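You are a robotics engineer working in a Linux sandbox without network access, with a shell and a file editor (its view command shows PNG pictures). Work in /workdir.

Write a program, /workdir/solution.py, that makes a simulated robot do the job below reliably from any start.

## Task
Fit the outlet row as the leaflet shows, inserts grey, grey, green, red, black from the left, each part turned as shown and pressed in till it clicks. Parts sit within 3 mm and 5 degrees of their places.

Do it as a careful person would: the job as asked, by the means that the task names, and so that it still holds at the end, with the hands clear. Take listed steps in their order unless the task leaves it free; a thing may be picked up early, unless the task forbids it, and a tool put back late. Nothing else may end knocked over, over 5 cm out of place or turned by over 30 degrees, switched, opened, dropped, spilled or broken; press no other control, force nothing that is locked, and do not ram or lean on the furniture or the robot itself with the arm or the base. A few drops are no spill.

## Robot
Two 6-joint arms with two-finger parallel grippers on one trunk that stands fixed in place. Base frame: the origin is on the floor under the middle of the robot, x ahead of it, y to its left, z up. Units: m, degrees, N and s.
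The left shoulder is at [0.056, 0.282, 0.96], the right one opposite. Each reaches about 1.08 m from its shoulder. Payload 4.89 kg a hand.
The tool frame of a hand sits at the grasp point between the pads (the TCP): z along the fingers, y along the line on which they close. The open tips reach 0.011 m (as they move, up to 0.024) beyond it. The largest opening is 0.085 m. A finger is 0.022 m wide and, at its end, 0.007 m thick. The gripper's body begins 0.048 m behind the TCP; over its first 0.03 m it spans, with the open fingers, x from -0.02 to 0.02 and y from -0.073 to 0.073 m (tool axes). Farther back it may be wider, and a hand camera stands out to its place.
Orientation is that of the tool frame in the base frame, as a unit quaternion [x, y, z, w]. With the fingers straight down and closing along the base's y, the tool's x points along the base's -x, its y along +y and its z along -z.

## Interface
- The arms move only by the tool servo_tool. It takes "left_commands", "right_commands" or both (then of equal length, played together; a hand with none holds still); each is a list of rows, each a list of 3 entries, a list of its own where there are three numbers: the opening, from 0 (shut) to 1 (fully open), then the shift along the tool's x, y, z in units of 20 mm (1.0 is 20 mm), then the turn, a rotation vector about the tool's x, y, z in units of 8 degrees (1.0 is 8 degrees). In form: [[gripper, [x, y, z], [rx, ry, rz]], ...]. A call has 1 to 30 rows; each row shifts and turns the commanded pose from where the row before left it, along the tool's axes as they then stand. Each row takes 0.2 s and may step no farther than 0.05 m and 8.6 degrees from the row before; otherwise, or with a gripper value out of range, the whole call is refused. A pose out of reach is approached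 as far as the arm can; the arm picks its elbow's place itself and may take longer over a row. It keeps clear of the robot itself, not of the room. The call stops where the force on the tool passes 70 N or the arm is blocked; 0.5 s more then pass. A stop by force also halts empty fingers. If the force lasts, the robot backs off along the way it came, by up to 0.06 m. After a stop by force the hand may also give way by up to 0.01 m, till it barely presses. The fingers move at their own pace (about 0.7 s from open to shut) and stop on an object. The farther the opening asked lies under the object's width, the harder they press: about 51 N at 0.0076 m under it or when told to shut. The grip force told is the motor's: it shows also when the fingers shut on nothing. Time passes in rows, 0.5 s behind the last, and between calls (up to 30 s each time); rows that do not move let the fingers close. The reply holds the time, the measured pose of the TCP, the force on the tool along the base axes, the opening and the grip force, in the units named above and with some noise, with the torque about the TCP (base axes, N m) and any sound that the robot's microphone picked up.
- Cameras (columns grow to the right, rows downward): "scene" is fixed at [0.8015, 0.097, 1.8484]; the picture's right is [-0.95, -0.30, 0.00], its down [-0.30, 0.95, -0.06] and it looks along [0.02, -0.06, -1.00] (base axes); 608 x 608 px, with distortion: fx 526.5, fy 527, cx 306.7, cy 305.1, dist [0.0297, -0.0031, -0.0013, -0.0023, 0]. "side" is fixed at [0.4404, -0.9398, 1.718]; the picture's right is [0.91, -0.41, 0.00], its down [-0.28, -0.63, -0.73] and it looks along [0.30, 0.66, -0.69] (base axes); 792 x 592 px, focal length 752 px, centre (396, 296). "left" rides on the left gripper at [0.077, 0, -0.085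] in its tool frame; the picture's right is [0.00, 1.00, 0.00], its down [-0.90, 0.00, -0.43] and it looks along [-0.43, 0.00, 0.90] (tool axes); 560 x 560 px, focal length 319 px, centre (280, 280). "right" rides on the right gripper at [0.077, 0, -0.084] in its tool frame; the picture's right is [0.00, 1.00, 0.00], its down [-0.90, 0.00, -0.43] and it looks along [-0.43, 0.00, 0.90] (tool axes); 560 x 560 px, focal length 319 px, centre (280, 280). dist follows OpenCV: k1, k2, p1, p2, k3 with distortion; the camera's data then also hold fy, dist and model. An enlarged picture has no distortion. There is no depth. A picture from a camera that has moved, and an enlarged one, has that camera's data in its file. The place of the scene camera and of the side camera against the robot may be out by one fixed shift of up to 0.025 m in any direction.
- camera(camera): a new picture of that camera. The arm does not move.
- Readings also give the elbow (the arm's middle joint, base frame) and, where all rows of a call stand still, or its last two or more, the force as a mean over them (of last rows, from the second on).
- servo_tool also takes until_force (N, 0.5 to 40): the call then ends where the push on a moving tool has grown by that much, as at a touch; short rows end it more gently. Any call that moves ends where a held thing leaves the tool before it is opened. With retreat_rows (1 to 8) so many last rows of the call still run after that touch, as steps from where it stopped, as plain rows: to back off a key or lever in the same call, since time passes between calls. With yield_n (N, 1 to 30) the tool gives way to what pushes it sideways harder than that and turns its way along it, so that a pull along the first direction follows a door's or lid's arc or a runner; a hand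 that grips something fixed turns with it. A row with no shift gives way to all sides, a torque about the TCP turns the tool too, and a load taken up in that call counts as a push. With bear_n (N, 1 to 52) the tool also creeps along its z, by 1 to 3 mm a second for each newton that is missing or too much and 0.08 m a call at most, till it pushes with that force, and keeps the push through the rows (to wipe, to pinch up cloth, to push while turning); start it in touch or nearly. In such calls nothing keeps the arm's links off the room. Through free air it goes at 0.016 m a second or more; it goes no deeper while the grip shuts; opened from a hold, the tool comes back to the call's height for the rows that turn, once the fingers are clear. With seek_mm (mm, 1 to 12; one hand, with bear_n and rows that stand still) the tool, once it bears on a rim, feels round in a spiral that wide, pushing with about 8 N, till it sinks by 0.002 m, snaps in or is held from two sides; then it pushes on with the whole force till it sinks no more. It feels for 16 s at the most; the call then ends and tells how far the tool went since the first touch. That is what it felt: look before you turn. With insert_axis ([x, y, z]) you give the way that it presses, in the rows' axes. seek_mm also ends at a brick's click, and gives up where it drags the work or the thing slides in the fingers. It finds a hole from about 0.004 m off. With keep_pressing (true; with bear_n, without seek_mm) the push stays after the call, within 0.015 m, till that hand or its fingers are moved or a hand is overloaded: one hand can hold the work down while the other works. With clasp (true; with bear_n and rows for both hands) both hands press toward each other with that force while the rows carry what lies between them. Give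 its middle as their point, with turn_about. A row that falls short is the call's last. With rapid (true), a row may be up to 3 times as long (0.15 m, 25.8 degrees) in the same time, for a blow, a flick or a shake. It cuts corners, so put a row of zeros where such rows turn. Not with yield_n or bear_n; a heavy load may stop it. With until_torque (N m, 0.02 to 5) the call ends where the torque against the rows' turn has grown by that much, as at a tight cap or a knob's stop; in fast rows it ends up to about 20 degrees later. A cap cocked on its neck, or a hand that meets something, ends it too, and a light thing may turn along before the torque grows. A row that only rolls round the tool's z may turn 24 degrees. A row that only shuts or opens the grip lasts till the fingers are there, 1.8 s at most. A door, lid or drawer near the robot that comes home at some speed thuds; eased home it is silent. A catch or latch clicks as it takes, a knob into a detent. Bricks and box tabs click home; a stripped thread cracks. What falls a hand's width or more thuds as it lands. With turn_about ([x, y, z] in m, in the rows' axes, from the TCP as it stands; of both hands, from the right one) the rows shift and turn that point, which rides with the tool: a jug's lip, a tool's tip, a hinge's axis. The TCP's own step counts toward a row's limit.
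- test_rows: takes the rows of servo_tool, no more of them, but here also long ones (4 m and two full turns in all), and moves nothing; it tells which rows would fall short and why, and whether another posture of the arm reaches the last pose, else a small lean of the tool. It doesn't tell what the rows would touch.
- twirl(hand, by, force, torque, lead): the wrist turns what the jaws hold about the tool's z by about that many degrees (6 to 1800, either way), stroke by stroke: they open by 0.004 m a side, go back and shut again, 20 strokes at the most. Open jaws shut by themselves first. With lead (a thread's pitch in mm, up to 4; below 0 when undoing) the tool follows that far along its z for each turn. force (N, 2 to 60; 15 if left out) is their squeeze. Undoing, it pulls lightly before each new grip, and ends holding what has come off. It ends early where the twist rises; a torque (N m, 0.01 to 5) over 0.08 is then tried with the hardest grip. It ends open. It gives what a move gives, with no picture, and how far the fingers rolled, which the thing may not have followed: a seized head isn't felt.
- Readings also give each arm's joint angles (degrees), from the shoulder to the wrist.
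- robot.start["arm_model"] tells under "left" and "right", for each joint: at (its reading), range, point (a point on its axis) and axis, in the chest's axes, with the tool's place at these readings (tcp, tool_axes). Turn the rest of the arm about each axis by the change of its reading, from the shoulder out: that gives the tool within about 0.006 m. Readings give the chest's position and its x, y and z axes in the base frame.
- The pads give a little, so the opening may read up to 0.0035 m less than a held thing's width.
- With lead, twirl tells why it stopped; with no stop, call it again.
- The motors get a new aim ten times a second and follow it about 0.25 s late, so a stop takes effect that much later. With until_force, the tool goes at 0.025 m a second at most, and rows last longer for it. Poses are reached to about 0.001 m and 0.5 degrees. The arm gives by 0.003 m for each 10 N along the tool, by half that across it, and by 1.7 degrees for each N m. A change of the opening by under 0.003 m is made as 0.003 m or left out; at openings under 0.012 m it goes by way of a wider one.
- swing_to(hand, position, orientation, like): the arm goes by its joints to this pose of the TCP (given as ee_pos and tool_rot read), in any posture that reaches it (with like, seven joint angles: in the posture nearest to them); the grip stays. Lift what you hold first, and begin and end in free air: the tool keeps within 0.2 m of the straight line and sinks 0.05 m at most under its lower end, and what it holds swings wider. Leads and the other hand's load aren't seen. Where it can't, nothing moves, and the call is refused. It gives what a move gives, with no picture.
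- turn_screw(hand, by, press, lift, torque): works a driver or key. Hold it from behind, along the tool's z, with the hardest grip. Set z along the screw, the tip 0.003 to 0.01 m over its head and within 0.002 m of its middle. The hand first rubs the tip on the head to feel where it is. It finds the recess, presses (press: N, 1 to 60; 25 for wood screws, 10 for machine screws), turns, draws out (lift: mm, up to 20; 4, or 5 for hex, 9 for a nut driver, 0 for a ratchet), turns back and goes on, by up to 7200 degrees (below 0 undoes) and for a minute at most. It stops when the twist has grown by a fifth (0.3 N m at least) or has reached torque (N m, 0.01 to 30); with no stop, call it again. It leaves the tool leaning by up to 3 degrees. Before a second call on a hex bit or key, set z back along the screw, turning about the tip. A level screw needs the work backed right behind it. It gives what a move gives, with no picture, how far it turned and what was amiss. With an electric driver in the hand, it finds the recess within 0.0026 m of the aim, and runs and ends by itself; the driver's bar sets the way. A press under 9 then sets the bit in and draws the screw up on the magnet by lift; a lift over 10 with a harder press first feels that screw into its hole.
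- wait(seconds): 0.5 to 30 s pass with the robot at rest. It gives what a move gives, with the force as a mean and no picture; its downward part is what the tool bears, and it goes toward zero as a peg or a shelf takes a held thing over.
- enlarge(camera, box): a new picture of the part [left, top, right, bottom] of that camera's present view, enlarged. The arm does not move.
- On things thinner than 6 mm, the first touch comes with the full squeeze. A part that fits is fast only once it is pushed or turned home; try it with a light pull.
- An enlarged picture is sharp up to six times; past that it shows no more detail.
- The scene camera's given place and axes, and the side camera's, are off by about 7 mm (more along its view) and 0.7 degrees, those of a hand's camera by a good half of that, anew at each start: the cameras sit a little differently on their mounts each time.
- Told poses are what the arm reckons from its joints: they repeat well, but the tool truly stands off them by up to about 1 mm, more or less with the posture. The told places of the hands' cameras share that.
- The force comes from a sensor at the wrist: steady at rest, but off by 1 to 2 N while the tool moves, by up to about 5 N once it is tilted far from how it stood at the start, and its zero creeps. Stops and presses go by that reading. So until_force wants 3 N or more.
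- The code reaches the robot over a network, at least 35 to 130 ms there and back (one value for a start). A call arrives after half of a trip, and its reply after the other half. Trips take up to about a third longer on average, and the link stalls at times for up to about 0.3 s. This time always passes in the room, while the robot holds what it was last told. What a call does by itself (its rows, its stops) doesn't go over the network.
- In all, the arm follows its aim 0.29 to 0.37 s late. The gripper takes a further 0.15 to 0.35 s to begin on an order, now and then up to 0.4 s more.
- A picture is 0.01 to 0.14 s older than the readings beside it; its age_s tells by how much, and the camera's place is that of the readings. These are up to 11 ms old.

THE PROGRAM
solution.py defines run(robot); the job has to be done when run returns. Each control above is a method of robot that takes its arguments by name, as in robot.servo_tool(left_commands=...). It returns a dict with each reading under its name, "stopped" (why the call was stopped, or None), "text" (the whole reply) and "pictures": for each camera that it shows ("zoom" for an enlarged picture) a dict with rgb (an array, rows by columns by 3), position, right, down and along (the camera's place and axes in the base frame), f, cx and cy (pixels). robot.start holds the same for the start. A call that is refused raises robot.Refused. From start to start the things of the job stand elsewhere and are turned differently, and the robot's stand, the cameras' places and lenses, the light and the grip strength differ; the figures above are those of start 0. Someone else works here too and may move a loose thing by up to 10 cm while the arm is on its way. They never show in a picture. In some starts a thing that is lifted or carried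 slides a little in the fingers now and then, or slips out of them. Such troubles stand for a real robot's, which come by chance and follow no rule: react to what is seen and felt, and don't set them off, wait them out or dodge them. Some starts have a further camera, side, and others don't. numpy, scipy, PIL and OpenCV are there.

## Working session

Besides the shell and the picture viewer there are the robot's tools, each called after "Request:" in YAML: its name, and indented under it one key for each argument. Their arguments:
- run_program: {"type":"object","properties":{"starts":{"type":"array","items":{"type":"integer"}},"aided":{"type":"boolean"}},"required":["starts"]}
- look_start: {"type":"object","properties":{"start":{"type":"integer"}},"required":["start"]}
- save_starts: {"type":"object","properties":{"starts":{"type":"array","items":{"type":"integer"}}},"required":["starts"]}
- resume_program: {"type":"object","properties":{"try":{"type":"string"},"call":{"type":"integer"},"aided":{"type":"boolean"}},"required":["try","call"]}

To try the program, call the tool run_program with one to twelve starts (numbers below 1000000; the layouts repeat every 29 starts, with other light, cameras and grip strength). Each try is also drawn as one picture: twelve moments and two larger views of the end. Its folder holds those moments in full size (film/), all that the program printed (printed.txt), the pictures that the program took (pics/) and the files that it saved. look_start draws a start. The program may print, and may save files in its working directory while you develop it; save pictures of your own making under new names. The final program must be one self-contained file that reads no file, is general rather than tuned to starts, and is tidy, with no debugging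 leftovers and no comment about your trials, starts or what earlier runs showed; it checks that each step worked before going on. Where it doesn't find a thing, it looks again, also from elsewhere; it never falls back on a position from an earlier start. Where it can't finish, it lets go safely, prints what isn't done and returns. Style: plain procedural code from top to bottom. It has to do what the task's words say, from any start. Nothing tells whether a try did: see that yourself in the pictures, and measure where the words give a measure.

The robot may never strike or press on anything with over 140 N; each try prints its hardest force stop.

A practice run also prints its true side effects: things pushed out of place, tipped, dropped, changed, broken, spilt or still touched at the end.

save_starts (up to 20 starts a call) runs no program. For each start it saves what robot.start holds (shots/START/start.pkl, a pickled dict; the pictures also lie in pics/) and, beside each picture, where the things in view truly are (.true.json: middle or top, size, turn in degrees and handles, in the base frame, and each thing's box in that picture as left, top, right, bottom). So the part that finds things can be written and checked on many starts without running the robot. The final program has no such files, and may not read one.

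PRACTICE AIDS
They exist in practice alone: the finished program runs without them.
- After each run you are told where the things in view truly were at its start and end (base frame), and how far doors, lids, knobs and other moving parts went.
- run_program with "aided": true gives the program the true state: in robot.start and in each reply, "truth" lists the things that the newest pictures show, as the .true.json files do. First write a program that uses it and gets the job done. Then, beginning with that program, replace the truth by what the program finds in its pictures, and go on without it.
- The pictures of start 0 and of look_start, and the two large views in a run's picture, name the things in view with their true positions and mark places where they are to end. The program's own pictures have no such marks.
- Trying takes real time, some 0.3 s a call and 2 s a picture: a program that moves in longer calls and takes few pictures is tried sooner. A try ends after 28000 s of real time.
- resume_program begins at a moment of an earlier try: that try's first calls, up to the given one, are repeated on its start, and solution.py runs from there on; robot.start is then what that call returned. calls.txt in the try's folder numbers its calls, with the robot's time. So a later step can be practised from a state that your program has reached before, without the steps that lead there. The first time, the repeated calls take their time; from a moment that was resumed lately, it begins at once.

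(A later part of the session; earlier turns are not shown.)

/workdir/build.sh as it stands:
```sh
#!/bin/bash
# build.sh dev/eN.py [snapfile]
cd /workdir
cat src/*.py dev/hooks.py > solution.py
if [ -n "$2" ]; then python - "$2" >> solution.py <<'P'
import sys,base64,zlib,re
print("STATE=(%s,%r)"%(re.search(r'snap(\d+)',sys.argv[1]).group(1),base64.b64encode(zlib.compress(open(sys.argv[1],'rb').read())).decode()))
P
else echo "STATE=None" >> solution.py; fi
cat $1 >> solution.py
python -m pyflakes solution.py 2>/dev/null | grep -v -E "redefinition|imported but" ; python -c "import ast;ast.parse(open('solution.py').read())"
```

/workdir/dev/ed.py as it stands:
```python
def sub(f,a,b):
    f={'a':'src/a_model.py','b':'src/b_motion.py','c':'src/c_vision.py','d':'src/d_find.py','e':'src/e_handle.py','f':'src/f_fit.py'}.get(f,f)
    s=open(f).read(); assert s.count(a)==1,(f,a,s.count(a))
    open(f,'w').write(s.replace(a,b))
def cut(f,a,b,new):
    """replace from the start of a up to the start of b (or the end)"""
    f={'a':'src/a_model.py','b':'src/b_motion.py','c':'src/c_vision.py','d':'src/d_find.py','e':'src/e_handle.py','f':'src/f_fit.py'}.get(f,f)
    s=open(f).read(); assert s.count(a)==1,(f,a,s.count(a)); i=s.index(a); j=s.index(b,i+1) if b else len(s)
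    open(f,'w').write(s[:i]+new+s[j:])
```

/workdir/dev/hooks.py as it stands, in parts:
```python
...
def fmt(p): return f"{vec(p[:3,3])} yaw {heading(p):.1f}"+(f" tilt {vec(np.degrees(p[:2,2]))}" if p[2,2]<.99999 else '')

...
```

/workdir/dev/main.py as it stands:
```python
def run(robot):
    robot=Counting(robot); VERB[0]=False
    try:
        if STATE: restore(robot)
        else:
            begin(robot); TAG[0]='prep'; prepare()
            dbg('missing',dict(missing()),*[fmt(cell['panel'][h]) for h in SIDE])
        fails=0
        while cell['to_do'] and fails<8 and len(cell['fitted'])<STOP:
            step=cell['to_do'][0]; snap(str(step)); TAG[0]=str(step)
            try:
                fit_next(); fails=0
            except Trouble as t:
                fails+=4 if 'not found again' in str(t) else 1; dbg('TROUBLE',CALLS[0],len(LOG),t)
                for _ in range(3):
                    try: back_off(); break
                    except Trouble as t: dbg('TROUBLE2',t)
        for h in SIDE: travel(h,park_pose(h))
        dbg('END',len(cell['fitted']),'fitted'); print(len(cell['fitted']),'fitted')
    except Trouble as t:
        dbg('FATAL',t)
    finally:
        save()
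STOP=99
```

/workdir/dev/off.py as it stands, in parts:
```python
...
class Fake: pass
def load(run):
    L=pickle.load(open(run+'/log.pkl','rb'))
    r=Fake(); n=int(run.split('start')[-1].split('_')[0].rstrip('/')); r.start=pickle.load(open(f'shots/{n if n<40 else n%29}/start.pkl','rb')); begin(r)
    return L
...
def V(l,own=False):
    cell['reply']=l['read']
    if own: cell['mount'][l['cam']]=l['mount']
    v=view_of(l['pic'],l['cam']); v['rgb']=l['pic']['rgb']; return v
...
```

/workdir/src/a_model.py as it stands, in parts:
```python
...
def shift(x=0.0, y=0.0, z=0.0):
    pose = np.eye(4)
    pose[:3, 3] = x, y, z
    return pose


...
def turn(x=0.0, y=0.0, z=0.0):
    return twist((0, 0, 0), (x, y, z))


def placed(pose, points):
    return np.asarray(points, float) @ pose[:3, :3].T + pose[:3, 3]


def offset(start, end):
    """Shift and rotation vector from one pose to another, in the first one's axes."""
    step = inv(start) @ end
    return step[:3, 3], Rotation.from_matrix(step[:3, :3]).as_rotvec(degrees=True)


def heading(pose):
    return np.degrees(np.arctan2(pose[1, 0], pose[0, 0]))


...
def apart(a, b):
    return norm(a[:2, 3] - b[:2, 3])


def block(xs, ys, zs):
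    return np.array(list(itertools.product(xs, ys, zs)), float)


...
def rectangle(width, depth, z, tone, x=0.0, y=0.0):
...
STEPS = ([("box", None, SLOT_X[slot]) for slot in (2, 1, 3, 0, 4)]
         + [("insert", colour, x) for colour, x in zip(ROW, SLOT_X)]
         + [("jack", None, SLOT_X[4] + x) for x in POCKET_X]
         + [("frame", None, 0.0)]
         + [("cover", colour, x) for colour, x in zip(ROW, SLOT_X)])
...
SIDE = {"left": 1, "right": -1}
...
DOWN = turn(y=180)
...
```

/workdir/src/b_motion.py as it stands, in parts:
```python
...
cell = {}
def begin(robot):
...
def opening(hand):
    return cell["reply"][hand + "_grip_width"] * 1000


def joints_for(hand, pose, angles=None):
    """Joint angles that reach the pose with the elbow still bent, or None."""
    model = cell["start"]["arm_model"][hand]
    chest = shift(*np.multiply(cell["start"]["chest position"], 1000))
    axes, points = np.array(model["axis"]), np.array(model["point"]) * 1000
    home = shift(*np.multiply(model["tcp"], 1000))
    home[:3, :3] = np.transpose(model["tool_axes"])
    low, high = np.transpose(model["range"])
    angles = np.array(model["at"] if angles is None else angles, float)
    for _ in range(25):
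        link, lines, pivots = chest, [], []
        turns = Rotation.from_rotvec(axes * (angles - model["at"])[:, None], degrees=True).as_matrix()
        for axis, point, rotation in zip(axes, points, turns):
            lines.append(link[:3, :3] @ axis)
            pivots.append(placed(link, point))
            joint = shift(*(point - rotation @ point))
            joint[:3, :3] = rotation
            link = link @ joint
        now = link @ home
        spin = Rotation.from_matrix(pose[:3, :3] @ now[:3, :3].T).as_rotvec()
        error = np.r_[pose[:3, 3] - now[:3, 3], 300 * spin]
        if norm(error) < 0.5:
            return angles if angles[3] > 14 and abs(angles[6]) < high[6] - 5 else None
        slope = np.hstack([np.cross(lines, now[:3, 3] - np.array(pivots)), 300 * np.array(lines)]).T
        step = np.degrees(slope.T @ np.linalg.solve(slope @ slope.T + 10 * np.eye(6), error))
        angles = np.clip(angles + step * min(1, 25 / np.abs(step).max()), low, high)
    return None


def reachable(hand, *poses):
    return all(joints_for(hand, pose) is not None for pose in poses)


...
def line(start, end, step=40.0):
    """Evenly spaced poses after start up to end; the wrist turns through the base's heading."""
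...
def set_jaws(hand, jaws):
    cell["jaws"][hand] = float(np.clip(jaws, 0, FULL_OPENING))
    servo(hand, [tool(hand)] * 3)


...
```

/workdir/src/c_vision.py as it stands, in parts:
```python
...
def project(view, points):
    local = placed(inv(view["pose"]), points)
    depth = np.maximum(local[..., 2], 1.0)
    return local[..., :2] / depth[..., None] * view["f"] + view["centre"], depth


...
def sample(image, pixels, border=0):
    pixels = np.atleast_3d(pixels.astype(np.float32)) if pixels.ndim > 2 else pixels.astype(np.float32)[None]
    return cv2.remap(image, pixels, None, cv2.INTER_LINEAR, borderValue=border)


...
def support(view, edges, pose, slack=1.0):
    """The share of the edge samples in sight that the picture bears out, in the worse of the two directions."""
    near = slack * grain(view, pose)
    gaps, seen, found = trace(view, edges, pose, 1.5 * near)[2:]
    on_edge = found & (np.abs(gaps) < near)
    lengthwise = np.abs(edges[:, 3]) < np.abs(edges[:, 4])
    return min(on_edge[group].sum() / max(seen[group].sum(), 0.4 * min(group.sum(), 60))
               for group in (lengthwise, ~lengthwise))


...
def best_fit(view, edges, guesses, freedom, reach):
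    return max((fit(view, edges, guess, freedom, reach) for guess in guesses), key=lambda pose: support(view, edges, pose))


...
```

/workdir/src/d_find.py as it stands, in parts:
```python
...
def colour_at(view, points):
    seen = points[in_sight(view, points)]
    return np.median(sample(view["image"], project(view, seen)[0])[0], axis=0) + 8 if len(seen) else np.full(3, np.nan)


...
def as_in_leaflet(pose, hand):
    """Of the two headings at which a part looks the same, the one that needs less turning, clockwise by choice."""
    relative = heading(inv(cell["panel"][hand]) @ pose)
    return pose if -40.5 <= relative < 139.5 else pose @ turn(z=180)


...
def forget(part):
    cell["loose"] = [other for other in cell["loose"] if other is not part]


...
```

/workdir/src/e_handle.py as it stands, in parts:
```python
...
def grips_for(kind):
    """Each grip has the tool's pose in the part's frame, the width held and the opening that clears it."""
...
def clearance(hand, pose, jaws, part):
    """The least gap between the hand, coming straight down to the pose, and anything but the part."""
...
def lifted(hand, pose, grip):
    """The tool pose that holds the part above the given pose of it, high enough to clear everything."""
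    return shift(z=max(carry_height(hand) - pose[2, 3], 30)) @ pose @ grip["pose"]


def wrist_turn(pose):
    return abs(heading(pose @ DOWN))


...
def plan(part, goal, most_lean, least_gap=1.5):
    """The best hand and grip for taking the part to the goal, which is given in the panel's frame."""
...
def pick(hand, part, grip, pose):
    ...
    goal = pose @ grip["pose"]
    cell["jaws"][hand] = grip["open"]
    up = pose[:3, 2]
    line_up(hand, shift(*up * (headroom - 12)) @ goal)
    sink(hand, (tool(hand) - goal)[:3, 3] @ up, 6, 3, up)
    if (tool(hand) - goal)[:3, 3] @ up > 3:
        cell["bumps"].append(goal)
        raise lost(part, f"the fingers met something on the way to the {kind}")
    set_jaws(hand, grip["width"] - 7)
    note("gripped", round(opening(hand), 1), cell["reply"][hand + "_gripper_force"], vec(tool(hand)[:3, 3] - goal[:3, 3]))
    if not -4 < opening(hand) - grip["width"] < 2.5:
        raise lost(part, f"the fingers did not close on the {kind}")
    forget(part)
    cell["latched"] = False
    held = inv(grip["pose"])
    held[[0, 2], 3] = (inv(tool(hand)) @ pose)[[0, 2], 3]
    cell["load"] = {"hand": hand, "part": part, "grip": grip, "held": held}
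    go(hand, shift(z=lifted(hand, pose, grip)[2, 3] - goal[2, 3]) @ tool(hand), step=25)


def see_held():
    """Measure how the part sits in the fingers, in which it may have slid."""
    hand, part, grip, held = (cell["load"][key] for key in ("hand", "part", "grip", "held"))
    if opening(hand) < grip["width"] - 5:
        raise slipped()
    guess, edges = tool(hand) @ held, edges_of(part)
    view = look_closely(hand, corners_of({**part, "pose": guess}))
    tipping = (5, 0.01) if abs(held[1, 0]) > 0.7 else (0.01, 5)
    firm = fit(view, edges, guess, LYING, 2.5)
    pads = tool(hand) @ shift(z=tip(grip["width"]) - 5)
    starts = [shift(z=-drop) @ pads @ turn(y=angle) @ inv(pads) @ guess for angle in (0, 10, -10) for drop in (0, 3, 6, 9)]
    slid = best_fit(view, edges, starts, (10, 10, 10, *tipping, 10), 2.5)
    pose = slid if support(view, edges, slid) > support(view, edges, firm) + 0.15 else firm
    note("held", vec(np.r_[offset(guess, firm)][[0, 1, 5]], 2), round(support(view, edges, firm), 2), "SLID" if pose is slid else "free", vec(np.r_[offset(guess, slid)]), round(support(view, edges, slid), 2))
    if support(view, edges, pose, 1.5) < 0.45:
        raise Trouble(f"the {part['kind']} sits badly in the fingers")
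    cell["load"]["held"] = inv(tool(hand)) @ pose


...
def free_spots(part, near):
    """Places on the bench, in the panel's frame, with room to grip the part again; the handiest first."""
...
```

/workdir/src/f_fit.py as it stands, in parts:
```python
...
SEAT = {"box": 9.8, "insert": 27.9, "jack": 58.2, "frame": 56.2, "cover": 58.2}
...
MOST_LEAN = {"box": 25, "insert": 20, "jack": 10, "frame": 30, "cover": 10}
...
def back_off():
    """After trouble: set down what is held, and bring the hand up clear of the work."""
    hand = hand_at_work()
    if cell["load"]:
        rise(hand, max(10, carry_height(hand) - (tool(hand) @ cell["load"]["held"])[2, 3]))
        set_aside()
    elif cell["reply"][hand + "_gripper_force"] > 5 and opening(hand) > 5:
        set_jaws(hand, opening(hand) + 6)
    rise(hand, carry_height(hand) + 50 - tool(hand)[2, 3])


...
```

View /tmp/m.png

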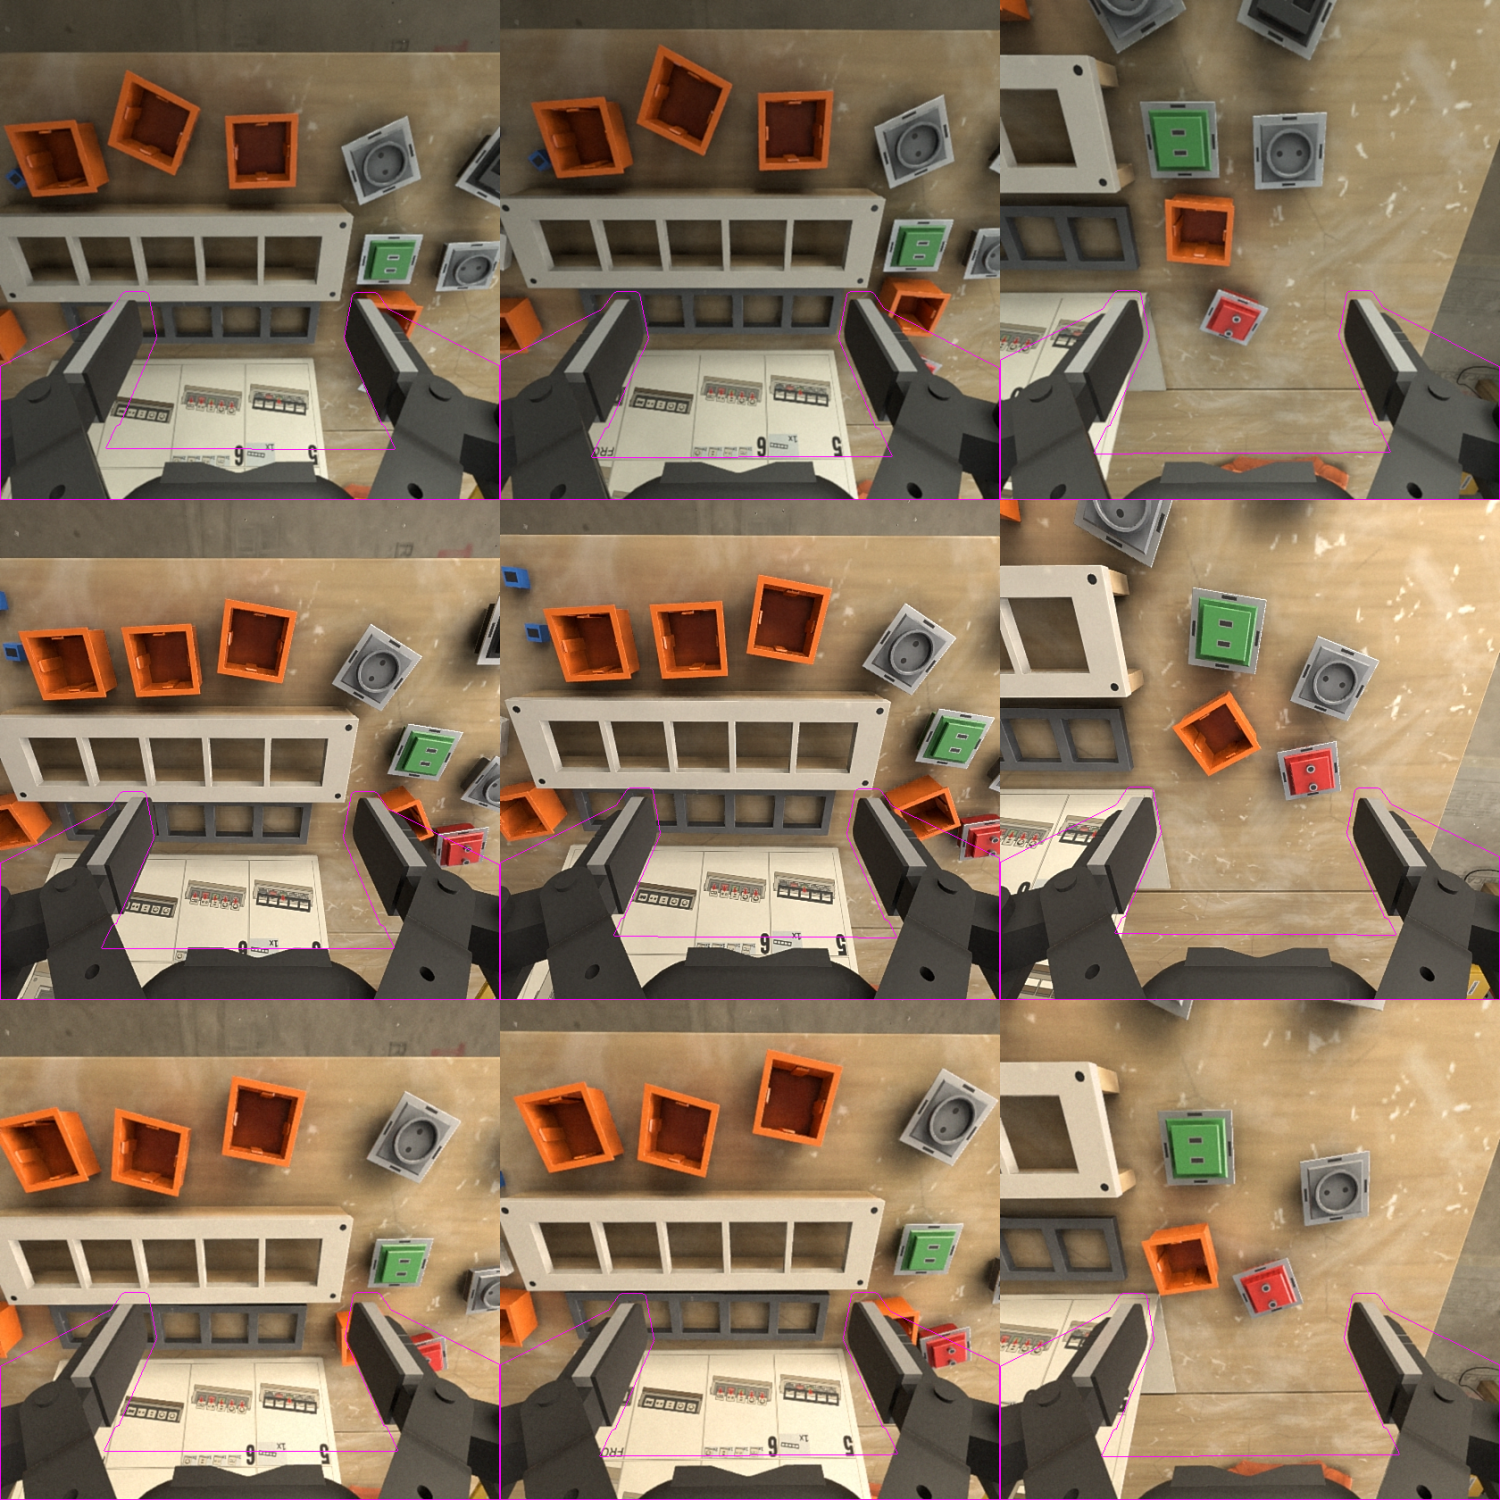

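```bash
cd /workdir && cat > dev/plans.py <<'E'
exec(open('dev/off.py').read())
COL={'power':'grey','charger':'green','aerial':'red','data':'black'}
def setup(n):
    r=Fake(); r.start=pickle.load(open(f'shots/{n}/start.pkl','rb')); begin(r)
    T=[]
    for f in glob.glob(f'shots/{n}/pics/*.true.json'):
        for t in json.load(open(f))['things']:
            if not any(t['name']==u['name'] and t['centre']==u['centre'] for u in T): T.append(t)
    for h in SIDE: cell['panel'][h]=shift(820,0,740)@turn(z=-90)
    for t in T:
        w=t['name'].split()
        k={'box':'box','insert':'insert','jack':'jack','frame':'frame','cover':'cover'}.get(w[-1])
        if not k: continue
        p=shift(t['centre'][0]*1000,t['centre'][1]*1000,740)@turn(z=t['yaw'])
        cell['loose'].append(dict(kind=k,colour=COL.get(w[0]),pose=as_in_leaflet(p,'left')))
    return T
if __name__=='__main__' and len(sys.argv)>1:
  for n in range(29):
    setup(n); out=[]
    for kind,colour,x in STEPS:
        goal=shift(x,0,SEAT[kind])
        c=[p for p in cell['loose'] if (p['kind'],p['colour'])==(kind,colour)]
        if not c: out.append(f'[no {kind} {colour}]'); continue
        part=min(c,key=lambda part: apart(part["pose"], cell["panel"]["left"] @ goal))
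        w=plan(part,goal,MOST_LEAN[kind])
        if not w:
            rel=any(plan(part,s,30) for s in itertools.islice(free_spots(part, cell['panel']['left'] @ shift(goal[0, 3], -120)), 0, 60, 6))
            out.append(f"{kind} {colour} {np.round(part['pose'][:2,3])} {heading(part['pose']):.0f} {'relay' if rel else 'STUCK'}")
        forget(part); cell['fitted'].append({**part,'pose':cell['panel']['left']@goal})
    print(n,out,flush=True)
E
python dev/plans.py 1
```

```text
0 ['[no cover red]', '[no cover black]']
1 ['[no cover red]', '[no cover black]']
2 ['[no cover red]', '[no cover black]']
3 ['jack None [826. -95.] -99 STUCK', '[no cover red]', '[no cover black]']
4 ['[no cover red]', '[no cover black]']
5 ['jack None [ 816. -150.] -85 STUCK', '[no cover red]', '[no cover black]']
6 ['jack None [821. -82.] -95 STUCK', '[no cover red]', '[no cover black]']
7 ['jack None [ 729. -187.] -98 STUCK', '[no cover red]', '[no cover black]']
8 ['insert red [1045.  285.] 33 STUCK', '[no cover red]', '[no cover black]']
9 ['[no cover red]', '[no cover black]']
10 ['insert green [809. 234.] -118 STUCK', '[no cover red]', '[no cover black]']
11 ['[no cover red]', '[no cover black]']
12 ['[no cover red]', '[no cover black]']
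13 ['[no cover red]', '[no cover black]']
14 ['[no cover red]', '[no cover black]']
15 ['[no cover red]', '[no cover black]']
16 ['insert red [1050.  244.] -13 STUCK', 'jack None [ 823. -228.] -120 relay', '[no cover red]', '[no cover black]']
17 ['[no cover red]', '[no cover black]']
18 ['[no cover red]', '[no cover black]']
19 ['[no cover red]', '[no cover black]']
20 ['[no cover red]', '[no cover black]']
21 ['[no cover red]', '[no cover black]']
22 ['insert red [1048.  312.] -25 STUCK', 'jack None [ 732. -171.] -57 relay', '[no cover red]', '[no cover black]']
23 ['jack None [ 824. -133.] -87 STUCK', '[no cover red]', '[no cover black]']
24 ['jack None [ 813. -132.] -94 STUCK', '[no cover red]', '[no cover black]']
25 ['[no cover red]', '[no cover black]']
26 ['[no cover red]', '[no cover black]']
27 ['jack None [ 735. -122.] -87 STUCK', '[no cover red]', '[no cover black]']
28 ['jack None [ 726. -191.] -71 relay', '[no cover red]', '[no cover black]']
```

```bash
cd /workdir && cat > /tmp/l2.py <<'E'
import sys; sys.argv=sys.argv[:1]
exec(open('dev/plans.py').read())
for n in (8,16,22):
    setup(n)
    cell['loose']=[p for p in cell['loose'] if p['kind']!='box' and not (p['kind']=='insert' and p['colour'] in ('grey','green'))]
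    part=[p for p in cell['loose'] if p['colour']=='red' and p['kind']=='insert'][0]
    print(n,fmt(part['pose']))
    for grip in grips_for('insert'):
        s=part['pose']; t=s@grip['pose']
        if wrist_turn(t)>140: continue
        r=[reachable('left',lifted('left',s,grip)),reachable('left',t)]
        if any(r): print('  lean',grip['lean'],'yaw',round(heading(t@DOWN)),r,round(clearance('left',t,grip['open'],part),1), 'z',np.round(t[:3,2],2))
E
python /tmp/l2.py
```

```text
8 [1045.  285.  740.] yaw 33.00 tilt [0. 0.]
  lean 25 yaw 33 [False, True] -26.5 z [ 0.35  0.23 -0.91]
  lean 30 yaw 33 [True, True] -26.3 z [ 0.42  0.27 -0.87]
  lean 30 yaw -57 [True, True] 11.5 z [ 0.27 -0.42 -0.87]
  lean 30 yaw 123 [False, True] 11.5 z [ 0.27 -0.42 -0.87]
16 [1050.  244.  740.] yaw -13.00 tilt [0. 0.]
  lean 25 yaw -13 [True, True] -16.9 z [ 0.41 -0.1  -0.91]
  lean 30 yaw -13 [True, True] -16.0 z [ 0.49 -0.11 -0.87]
22 [1048.  312.  740.] yaw -25.00 tilt [0. 0.]
  lean 20 yaw -25 [True, True] 0.9 z [ 0.31 -0.14 -0.94]
  lean 25 yaw -25 [True, True] 1.2 z [ 0.38 -0.18 -0.91]
  lean 30 yaw -25 [True, True] 1.4 z [ 0.45 -0.21 -0.87]
```

```bash
cd /workdir && cat > /tmp/l3.py <<'E'
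exec(open('dev/off.py').read())
rows=[]
panel=shift(820,0,740)@turn(z=-90)
leaf=panel@shift(y=195)@turn(x=59)
for r in sorted(glob.glob('runs/032_*'))[:8]:
    L=load(r)
    w=[l for l in L[:60] if l['pic']['f']<400]
    row=[]
    for h in SIDE:
        for l in [l for l in w if l['cam']==h][1:3]:
            v=V(l,True)
            X,Y=np.meshgrid(np.arange(-300,300,1.5),np.arange(220,-40,-1.5))
            im=sample(np.ascontiguousarray(v['rgb']),project(v,placed(leaf,np.dstack([X,Y,0*X])))[0])[...,::-1].copy()
            for x in (-212,212): cv2.line(im,(int((x+300)/1.5),0),(int((x+300)/1.5),173),(0,0,255),1)
            cv2.line(im,(0,146),(400,146),(0,0,255),1)
            row.append(im)
    rows.append(np.hstack(row))
cv2.imwrite('/tmp/m.png',np.vstack(rows))
E
python /tmp/l3.py
```

```text
(no output)
```

View /tmp/m.png

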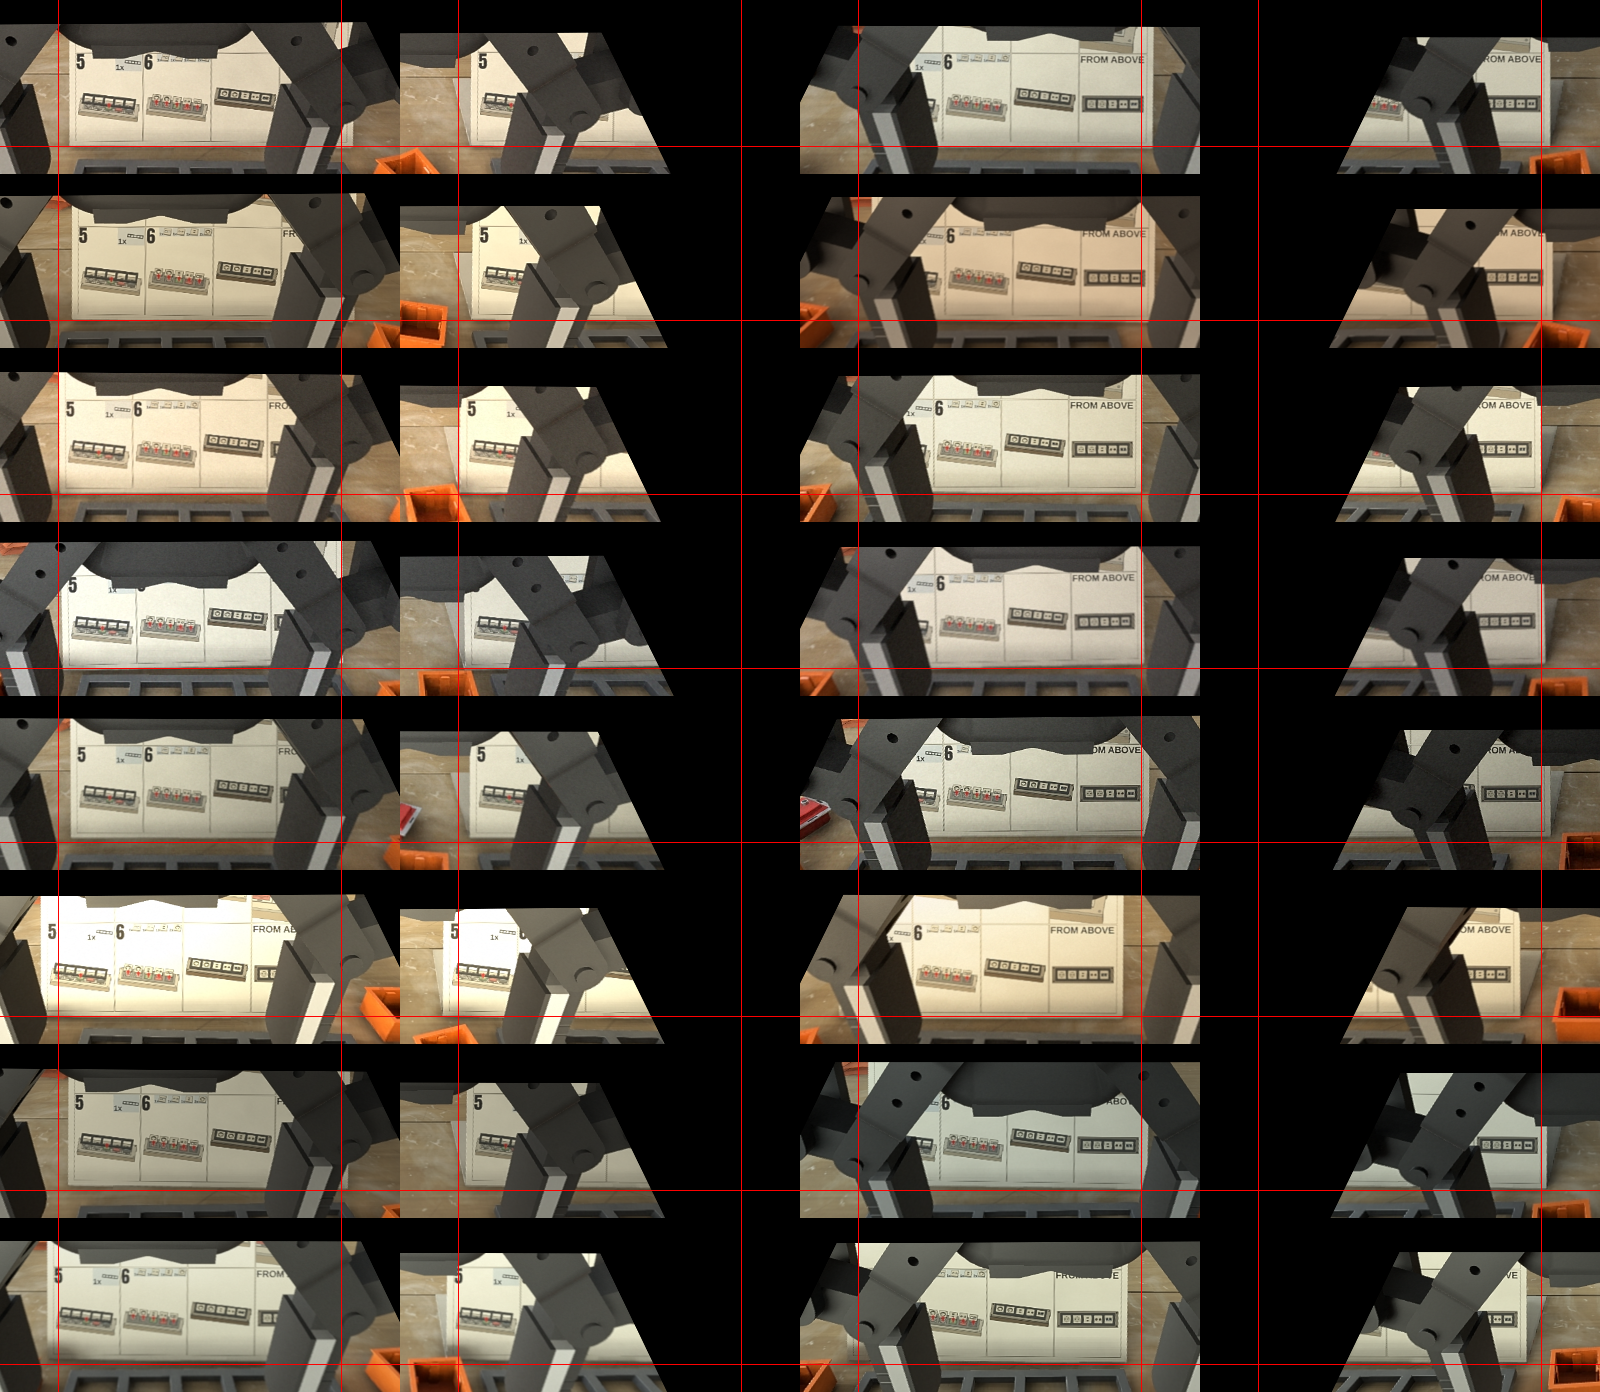

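```bash
cd /workdir && cat > /tmp/l4.py <<'E'
exec(open('dev/off.py').read())
panel=shift(820,0,740)@turn(z=-90)
leaf=panel@shift(y=195)@turn(x=59)
LEAF=rectangle(420,297,0,-1,y=148.5)
for r in sorted(glob.glob('runs/032_*')+glob.glob('runs/029_*')+glob.glob('runs/030_*')):
    L=load(r)
    w=[l for l in L[:60] if l['pic']['f']<400]
    out=[]
    for h in SIDE:
        for l in [l for l in w if l['cam']==h][1:2]:
            v=V(l,True); t=time.time()
            p=best_fit(v,LEAF,[leaf@shift(x) for x in range(-80,81,8)],(10,10,0.05,.01,.01,.01),8)
            out.append(f"{np.round(offset(leaf,p)[0],1)} {support(v,LEAF,p):.2f} {time.time()-t:.2f}")
    print(r,out)
E
python /tmp/l4.py
```

```text
runs/029_start29 ['[23.1 -2.8  0. ] 0.83 0.10', '[-82.  -2.   0.] 0.78 0.11']
runs/029_start31 ['[-1.3  4.  -0. ] 0.62 0.10', '[1.  3.9 0. ] 0.79 0.10']
runs/029_start32 ['[3.7 1.9 0. ] 0.66 0.10', '[-2.7  1.4  0. ] 0.62 0.09']
runs/029_start39 ['[-9.1  2.5  0. ] 0.33 0.10', '[-31.    4.8   0. ] 0.48 0.10']
runs/029_start49 ['[-0.2  4.2 -0. ] 0.75 0.10', '[1.3 3.8 0. ] 0.83 0.10']
runs/029_start53 ['[21.4  5.9  0. ] 0.56 0.10', '[0.6 5.6 0. ] 0.67 0.10']
runs/030_start100 ['[75.  3.  0.] 0.62 0.10', '[-34.5   2.3   0. ] 0.82 0.10']
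runs/030_start101 ['[-2.4  0.8  0. ] 0.79 0.10', '[-11.2  -0.3   0. ] 0.62 0.10']
runs/030_start102 ['[ 7.1  6.7 -0. ] 0.67 0.10', '[-5.1  7.8  0. ] 1.00 0.11']
runs/030_start103 ['[69.8 -1.1  0. ] 0.92 0.11', '[-37.4  -1.9   0. ] 0.85 0.10']
runs/030_start104 ['[-5.9  4.7  0. ] 0.38 0.10', '[-27.1   3.9   0. ] 0.79 0.10']
runs/030_start105 ['[13.7  0.3  0. ] 0.67 0.11', '[-92.6   0.6   0. ] 0.79 0.10']
runs/032_start105 ['[13.4  0.8  0. ] 0.62 0.10', '[-94.1   0.3   0. ] 0.79 0.10']
runs/032_start106 ['[17.2  0.9  0. ] 0.79 0.11', '[-91.5   0.4   0. ] 0.67 0.11']
runs/032_start107 ['[-1.9  3.4  0. ] 0.75 0.11', '[-8.6  3.9  0. ] 0.75 0.10']
runs/032_start108 ['[13.7  2.   0. ] 0.45 0.10', '[-6.2  4.7  0. ] 0.40 0.10']
runs/032_start109 ['[15.2  7.9 -0. ] 0.75 0.10', '[ 2.7 -1.9  0. ] 0.42 0.10']
runs/032_start110 ['[82.9  0.2  0. ] 0.71 0.10', '[-26.   -1.8   0. ] 0.92 0.10']
runs/032_start111 ['[11.6  7.6  0. ] 0.68 0.10', '[0.5 6.2 0. ] 0.29 0.10']
runs/032_start112 ['[-19.7   6.9   0. ] 0.69 0.10', '[-30.4   5.3   0. ] 0.62 0.10']
runs/032_start113 ['[-3.7  2.6  0. ] 0.67 0.10', '[-3.   4.6  0. ] 0.46 0.10']
runs/032_start114 ['[22.8  2.   0. ] 0.75 0.10', '[-86.    1.4   0. ] 0.79 0.10']
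runs/032_start115 ['[46.3  1.6  0. ] 0.67 0.10', '[-71.6   1.5   0. ] 0.58 0.10']
runs/032_start116 ['[24.3 -3.   0. ] 0.92 0.10', '[-82.7  -3.2   0. ] 0.79 0.10']
```

```bash
cd /workdir && cat > /tmp/l4.py <<'E'
exec(open('dev/off.py').read())
panel=shift(820,0,740)@turn(z=-90)
leaf=panel@shift(y=195)@turn(x=59)
for r in sorted(glob.glob('runs/032_*')+glob.glob('runs/029_*')+glob.glob('runs/030_*')):
    L=load(r)
    w=[l for l in L[:60] if l['pic']['f']<400]
    out=[]
    for h in SIDE:
        for l in [l for l in w if l['cam']==h][1:2]:
            v=V(l,True); t=time.time()
            xs=np.arange(130,291,5)
            blue=np.array([colour_at(v,placed(leaf,block(-SIDE[h]*(x+np.arange(-4,5,2)),range(10,150,5),(0,))))[2] for x in xs])
            fall=np.nan_to_num(blue[:-2]/blue[2:])
            out.append((xs[1+fall.argmax()],round(float(fall.max()),2),round(float(np.sort(fall)[-4]),2)))
    print(r,[tuple(map(float,o)) for o in out],out[0][0]+out[1][0])
E
python /tmp/l4.py
```

```text
runs/029_start29 [(275.0, 2.59, 1.06), (245.0, 1.87, 1.05)] 520
runs/029_start31 [(240.0, 1.93, 1.1), (210.0, 2.22, 1.1)] 450
runs/029_start32 [(205.0, 1.65, 1.1), (220.0, 2.34, 1.05)] 425
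runs/029_start39 [(235.0, 1.54, 1.09), (190.0, 2.15, 1.34)] 425
runs/029_start49 [(210.0, 1.58, 1.19), (210.0, 1.84, 1.05)] 420
runs/029_start53 [(250.0, 1.69, 1.19), (225.0, 2.03, 1.04)] 475
runs/030_start100 [(230.0, 1.28, 1.04), (175.0, 2.26, 1.29)] 405
runs/030_start101 [(215.0, 1.57, 1.06), (210.0, 2.0, 1.04)] 425
runs/030_start102 [(240.0, 1.7, 1.42), (215.0, 2.16, 1.02)] 455
runs/030_start103 [(140.0, 1.95, 1.03), (240.0, 1.19, 1.03)] 380
runs/030_start104 [(230.0, 1.59, 1.06), (195.0, 2.24, 1.11)] 425
runs/030_start105 [(195.0, 1.5, 1.04), (230.0, 1.87, 1.06)] 425
runs/032_start105 [(195.0, 1.5, 1.03), (230.0, 1.97, 1.12)] 425
runs/032_start106 [(195.0, 1.62, 1.09), (235.0, 1.92, 1.05)] 430
runs/032_start107 [(255.0, 1.69, 1.08), (215.0, 2.09, 1.07)] 470
runs/032_start108 [(210.0, 1.64, 1.51), (215.0, 2.25, 1.27)] 425
runs/032_start109 [(195.0, 1.58, 1.27), (225.0, 1.63, 1.2)] 420
runs/032_start110 [(240.0, 1.65, 1.09), (185.0, 1.98, 1.25)] 425
runs/032_start111 [(270.0, 1.79, 1.37), (225.0, 3.26, 1.01)] 495
runs/032_start112 [(230.0, 1.49, 1.17), (190.0, 2.0, 1.02)] 420
runs/032_start113 [(215.0, 1.62, 1.12), (205.0, 1.96, 1.13)] 420
runs/032_start114 [(190.0, 1.49, 1.05), (240.0, 1.79, 1.03)] 430
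runs/032_start115 [(255.0, 1.35, 1.06), (150.0, 2.42, 1.25)] 405
runs/032_start116 [(185.0, 1.56, 1.11), (245.0, 1.87, 1.04)] 430
```

```bash
cd /workdir && for r in 032_start111 032_start115 032_start116; do grep -B7 -A3 "slipped" runs/$r/dbg.txt | cut -c1-220 | head -30; echo ----; done; ls runs/032_start115
```

```text
  left over 10.8 of 42.0 [-0.3 -0.1 -10.8 -0.1 0.2 0.2]
  press right [-0.3 -0.6 -1.7] click
SNAP 199 ('insert', 'grey', -142.0)
  direct left 0 [718.7 301.9 774.7] yaw 1.0
  inspect left insert grey [718.5 301.8 739.7] yaw 1.0 [0.85 1.  ] [0.82]
  gripped 68.7 25.6 [-0.0 0.1 0.3]
   206 376s l [717.6 302.0 848.9] e [-0.9 0.1 -0.2] [0.0 -0.1 0.0] F [-0.1 -0.4 0.1] w 62.1 0 stopped in row 4 (left hand): the held thing left the tool; the commanded pose is now the measured one
TROUBLE 206 59 the insert slipped out of the fingers
SNAP 207 ('insert', 'grey', -142.0)
  inspect left insert grey [718.9 301.3 739.5] yaw 2.6 [0.81 1.  ] [0.98]
  direct left 0 [718.9 301.3 774.7] yaw 92.6
--
  askew -0.18
  press left [0.2 -0.1 -1.0] click
SNAP 296 ('insert', 'red', 71.0)
  direct left 0 [920.1 361.4 774.7] yaw 98.9
  inspect left insert red [919.8 361.7 739.4] yaw 8.8 [1. 1.] [1.]
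  gripped 68.7 25.7 [0.6 -0.1 -0.3]
   303 533s l [888.2 225.7 859.7] e [68.0 297.6 10.9] [0.2 -0.5 67.7] F [0.3 0.7 -0.7] w 61.5 0 stopped in row 5 (left hand): the held thing left the tool; the commanded pose is now the measured one
TROUBLE 303 78 the insert slipped out of the fingers
SNAP 304 ('insert', 'red', 71.0)
  placed insert 0.55 False
  placed insert 0.55 False
----
  askew 0.35
  press left [-0.3 -0.5 -0.8 -1.6] click
SNAP 298 ('insert', 'black', 142.0)
  direct left 10 [714.3 408.1 775.2] yaw 9.7 tilt [-9.8 -1.7]
  inspect left insert black [718.1 408.4 740.4] yaw -80.2 [0.82 1.  ] [0.82]
  gripped 68.9 39.7 [-0.0 -0.5 0.9]
   304 495s l [714.9 407.0 860.0] e [-0.2 -0.4 -0.4] [-0.0 0.0 0.0] F [0.4 0.2 -0.7] w 59.9 0 stopped in row 5 (left hand): the held thing left the tool; the commanded pose is now the measured one
TROUBLE 304 72 the insert slipped out of the fingers
SNAP 305 ('insert', 'black', 142.0)
  placed insert 0.55 False
  placed insert 0.55 False
----
  left over 6.1 of 10.4 [-1.0 -0.0 -6.0 -0.1 -0.2 0.2]
  press left [0.3 -0.2 -1.3] click
SNAP 385 ('cover', 'grey', -71.0)
  direct right 0 [661.4 -420.1 767.0] yaw -1.8
  inspect right cover grey [661.8 -420.4 739.7] yaw -91.8 [0.85 0.96] [1.35]
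  gripped 54.8 41.8 [0.1 0.5 0.2]
   393 696s r [737.5 -184.2 862.1] e [-83.0 -255.4 6.5] [0.0 0.0 -0.9] F [0.5 0.1 -0.6] w 46.0 0 stopped in row 7 (right hand): the held thing left the tool; the commanded pose is now the measured one
TROUBLE 393 86 the cover slipped out of the fingers
SNAP 394 ('cover', 'grey', -71.0)
  placed cover 1.0 [727.6 -177.7 739.6] yaw 69.5
  inspect right cover grey [727.6 -177.8 739.5] yaw -110.5 [1. 0.] [1.]
----
calls.txt
dbg.txt
film
film.png
log.pkl
pics
printed.txt
snap112.pkl
snap135.pkl
snap157.pkl
snap183.pkl
snap207.pkl
snap234.pkl
snap262.pkl
snap298.pkl
snap305.pkl
snap402.pkl
snap60.pkl
snap81.pkl
solution.py
```

```bash
cd /workdir && python - <<'E'
exec(open('dev/ed.py').read())
sub('e','''    set_jaws(hand, grip["width"] - 7)
''','''    set_jaws(hand, grip["width"] - (7 if kind == "jack" else 2))
''')
sub('e','''    if not -4 < opening(hand) - grip["width"] < 2.5:
''','''    if not (holding(hand) and -4 < opening(hand) - grip["width"] < 2.5):
''')
sub('e','''    if opening(hand) < grip["width"] - 5:
''','''    if not holding(hand):
''')
sub('b','''def joints_for(''','''def holding(hand):
    return cell["reply"][hand + "_gripper_force"] > 5 and opening(hand) > 5


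def joints_for(''')
sub('f','''    elif cell["reply"][hand + "_gripper_force"] > 5 and opening(hand) > 5:
''','''    elif holding(hand):
''')
sub('c','''max(seen[group].sum(), 0.4 * min(group.sum(), 60))''','''max(seen[group].sum(), 0.4 * min(group.sum(), 60), 1)''')
E
sed 's/STOP=99/STOP=10/; s/fails<8/fails<1/' dev/main.py > /tmp/main1.py; ./build.sh /tmp/main1.py runs/032_start115/snap298.pkl
```

```text
(no output)
```

Request:
resume_program:
  try: "032_start115"
  call: 298

```text
start 115: the program ran to its end; ended at 500 s after 9 calls; force stops 0; side effects: none; picture: runs/033_start115/film.png
truly, at the start (base frame, m): flush box middle [0.934, 0.249, 0.762], turned -69.0 degrees; flush box middle [0.694, 0.121, 0.762], turned -114.0 degrees; flush box middle [0.674, -0.01, 0.762], turned -96.0 degrees; flush box middle [0.689, -0.102, 0.762], turned -86.0 degrees; flush box middle [1.005, -0.268, 0.762], turned -58.0 degrees; power insert middle [0.722, 0.298, 0.758], turned 12.0 degrees; power insert middle [0.846, 0.381, 0.758], turned -65.0 degrees; charger insert middle [0.837, 0.264, 0.758], turned -92.0 degrees; aerial insert middle [0.963, 0.405, 0.761], turned 6.0 degrees; data insert middle [0.718, 0.408, 0.758], turned -80.0 degrees; network jack middle [0.726, -0.191, 0.748], turned -71.0 degrees; network jack middle [0.647, -0.245, 0.748], turned -73.0 degrees; five-way frame middle [0.935, 0.004, 0.746], turned -89.0 degrees; power cover middle [0.704, -0.375, 0.747], turned -94.0 degrees; power cover middle [0.814, -0.273, 0.747], turned -4.0 degrees; charger cover middle [0.729, -0.294, 0.747], turned -88.0 degrees
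truly, at the end (base frame, m): flush box middle [0.82, 0.142, 0.772], turned -90.0 degrees; flush box middle [0.82, 0.071, 0.772], turned -90.0 degrees; flush box middle [0.82, 0.0, 0.772], turned -90.0 degrees; flush box middle [0.82, -0.071, 0.772], turned -90.0 degrees; flush box middle [0.82, -0.142, 0.772], turned -90.0 degrees; power insert middle [0.82, 0.142, 0.786], turned -90.0 degrees; power insert middle [0.82, 0.071, 0.786], turned -90.0 degrees; charger insert middle [0.82, 0.0, 0.786], turned -90.0 degrees; aerial insert middle [0.82, -0.071, 0.789], turned -90.0 degrees; data insert middle [0.727, 0.449, 0.768], turned -97.0 degrees; network jack middle [0.726, -0.191, 0.748], turned -71.0 degrees; network jack middle [0.647, -0.245, 0.748], turned -73.0 degrees; five-way frame middle [0.935, 0.004, 0.746], turned -89.0 degrees; power cover middle [0.704, -0.375, 0.747], turned -94.0 degrees; power cover middle [0.814, -0.273, 0.747], turned -4.0 degrees; charger cover middle [0.729, -0.294, 0.747], turned -88.0 degrees
9 fitted
```

```bash
cd /workdir && cat runs/033_start115/dbg.txt; cat runs/033_start115/calls.txt | tail -12 | cut -c1-250
```

```text
SNAP 298 ('insert', 'black', 142.0)
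  direct left 10 [714.3 408.1 775.2] yaw 9.7 tilt [-9.8 -1.7]
  inspect left insert black [718.1 408.4 740.3] yaw -80.2 [0.82 1.  ] [0.9]
  gripped 68.9 18.2 [0.1 -0.3 -0.2]
   304 494s l [715.4 407.8 859.2] e [0.2 0.2 -0.1] [0.0 -0.2 0.0] F [-0.3 0.6 0.2] w 67.2 0 stopped in row 5 (left hand): the held thing left the tool; the commanded pose is now the measured one
TROUBLE 304 1 the insert slipped out of the fingers
END 9 fitted
296 479.8 s servo_tool
297 480.9 s servo_tool
298 482.0 s servo_tool
299 486.9 s servo_tool
300 487.0 s enlarge
301 488.2 s servo_tool
302 491.5 s servo_tool
303 493.2 s servo_tool
304 494.5 s servo_tool
305 495.6 s servo_tool
306 498.1 s servo_tool
307 499.6 s servo_tool
```

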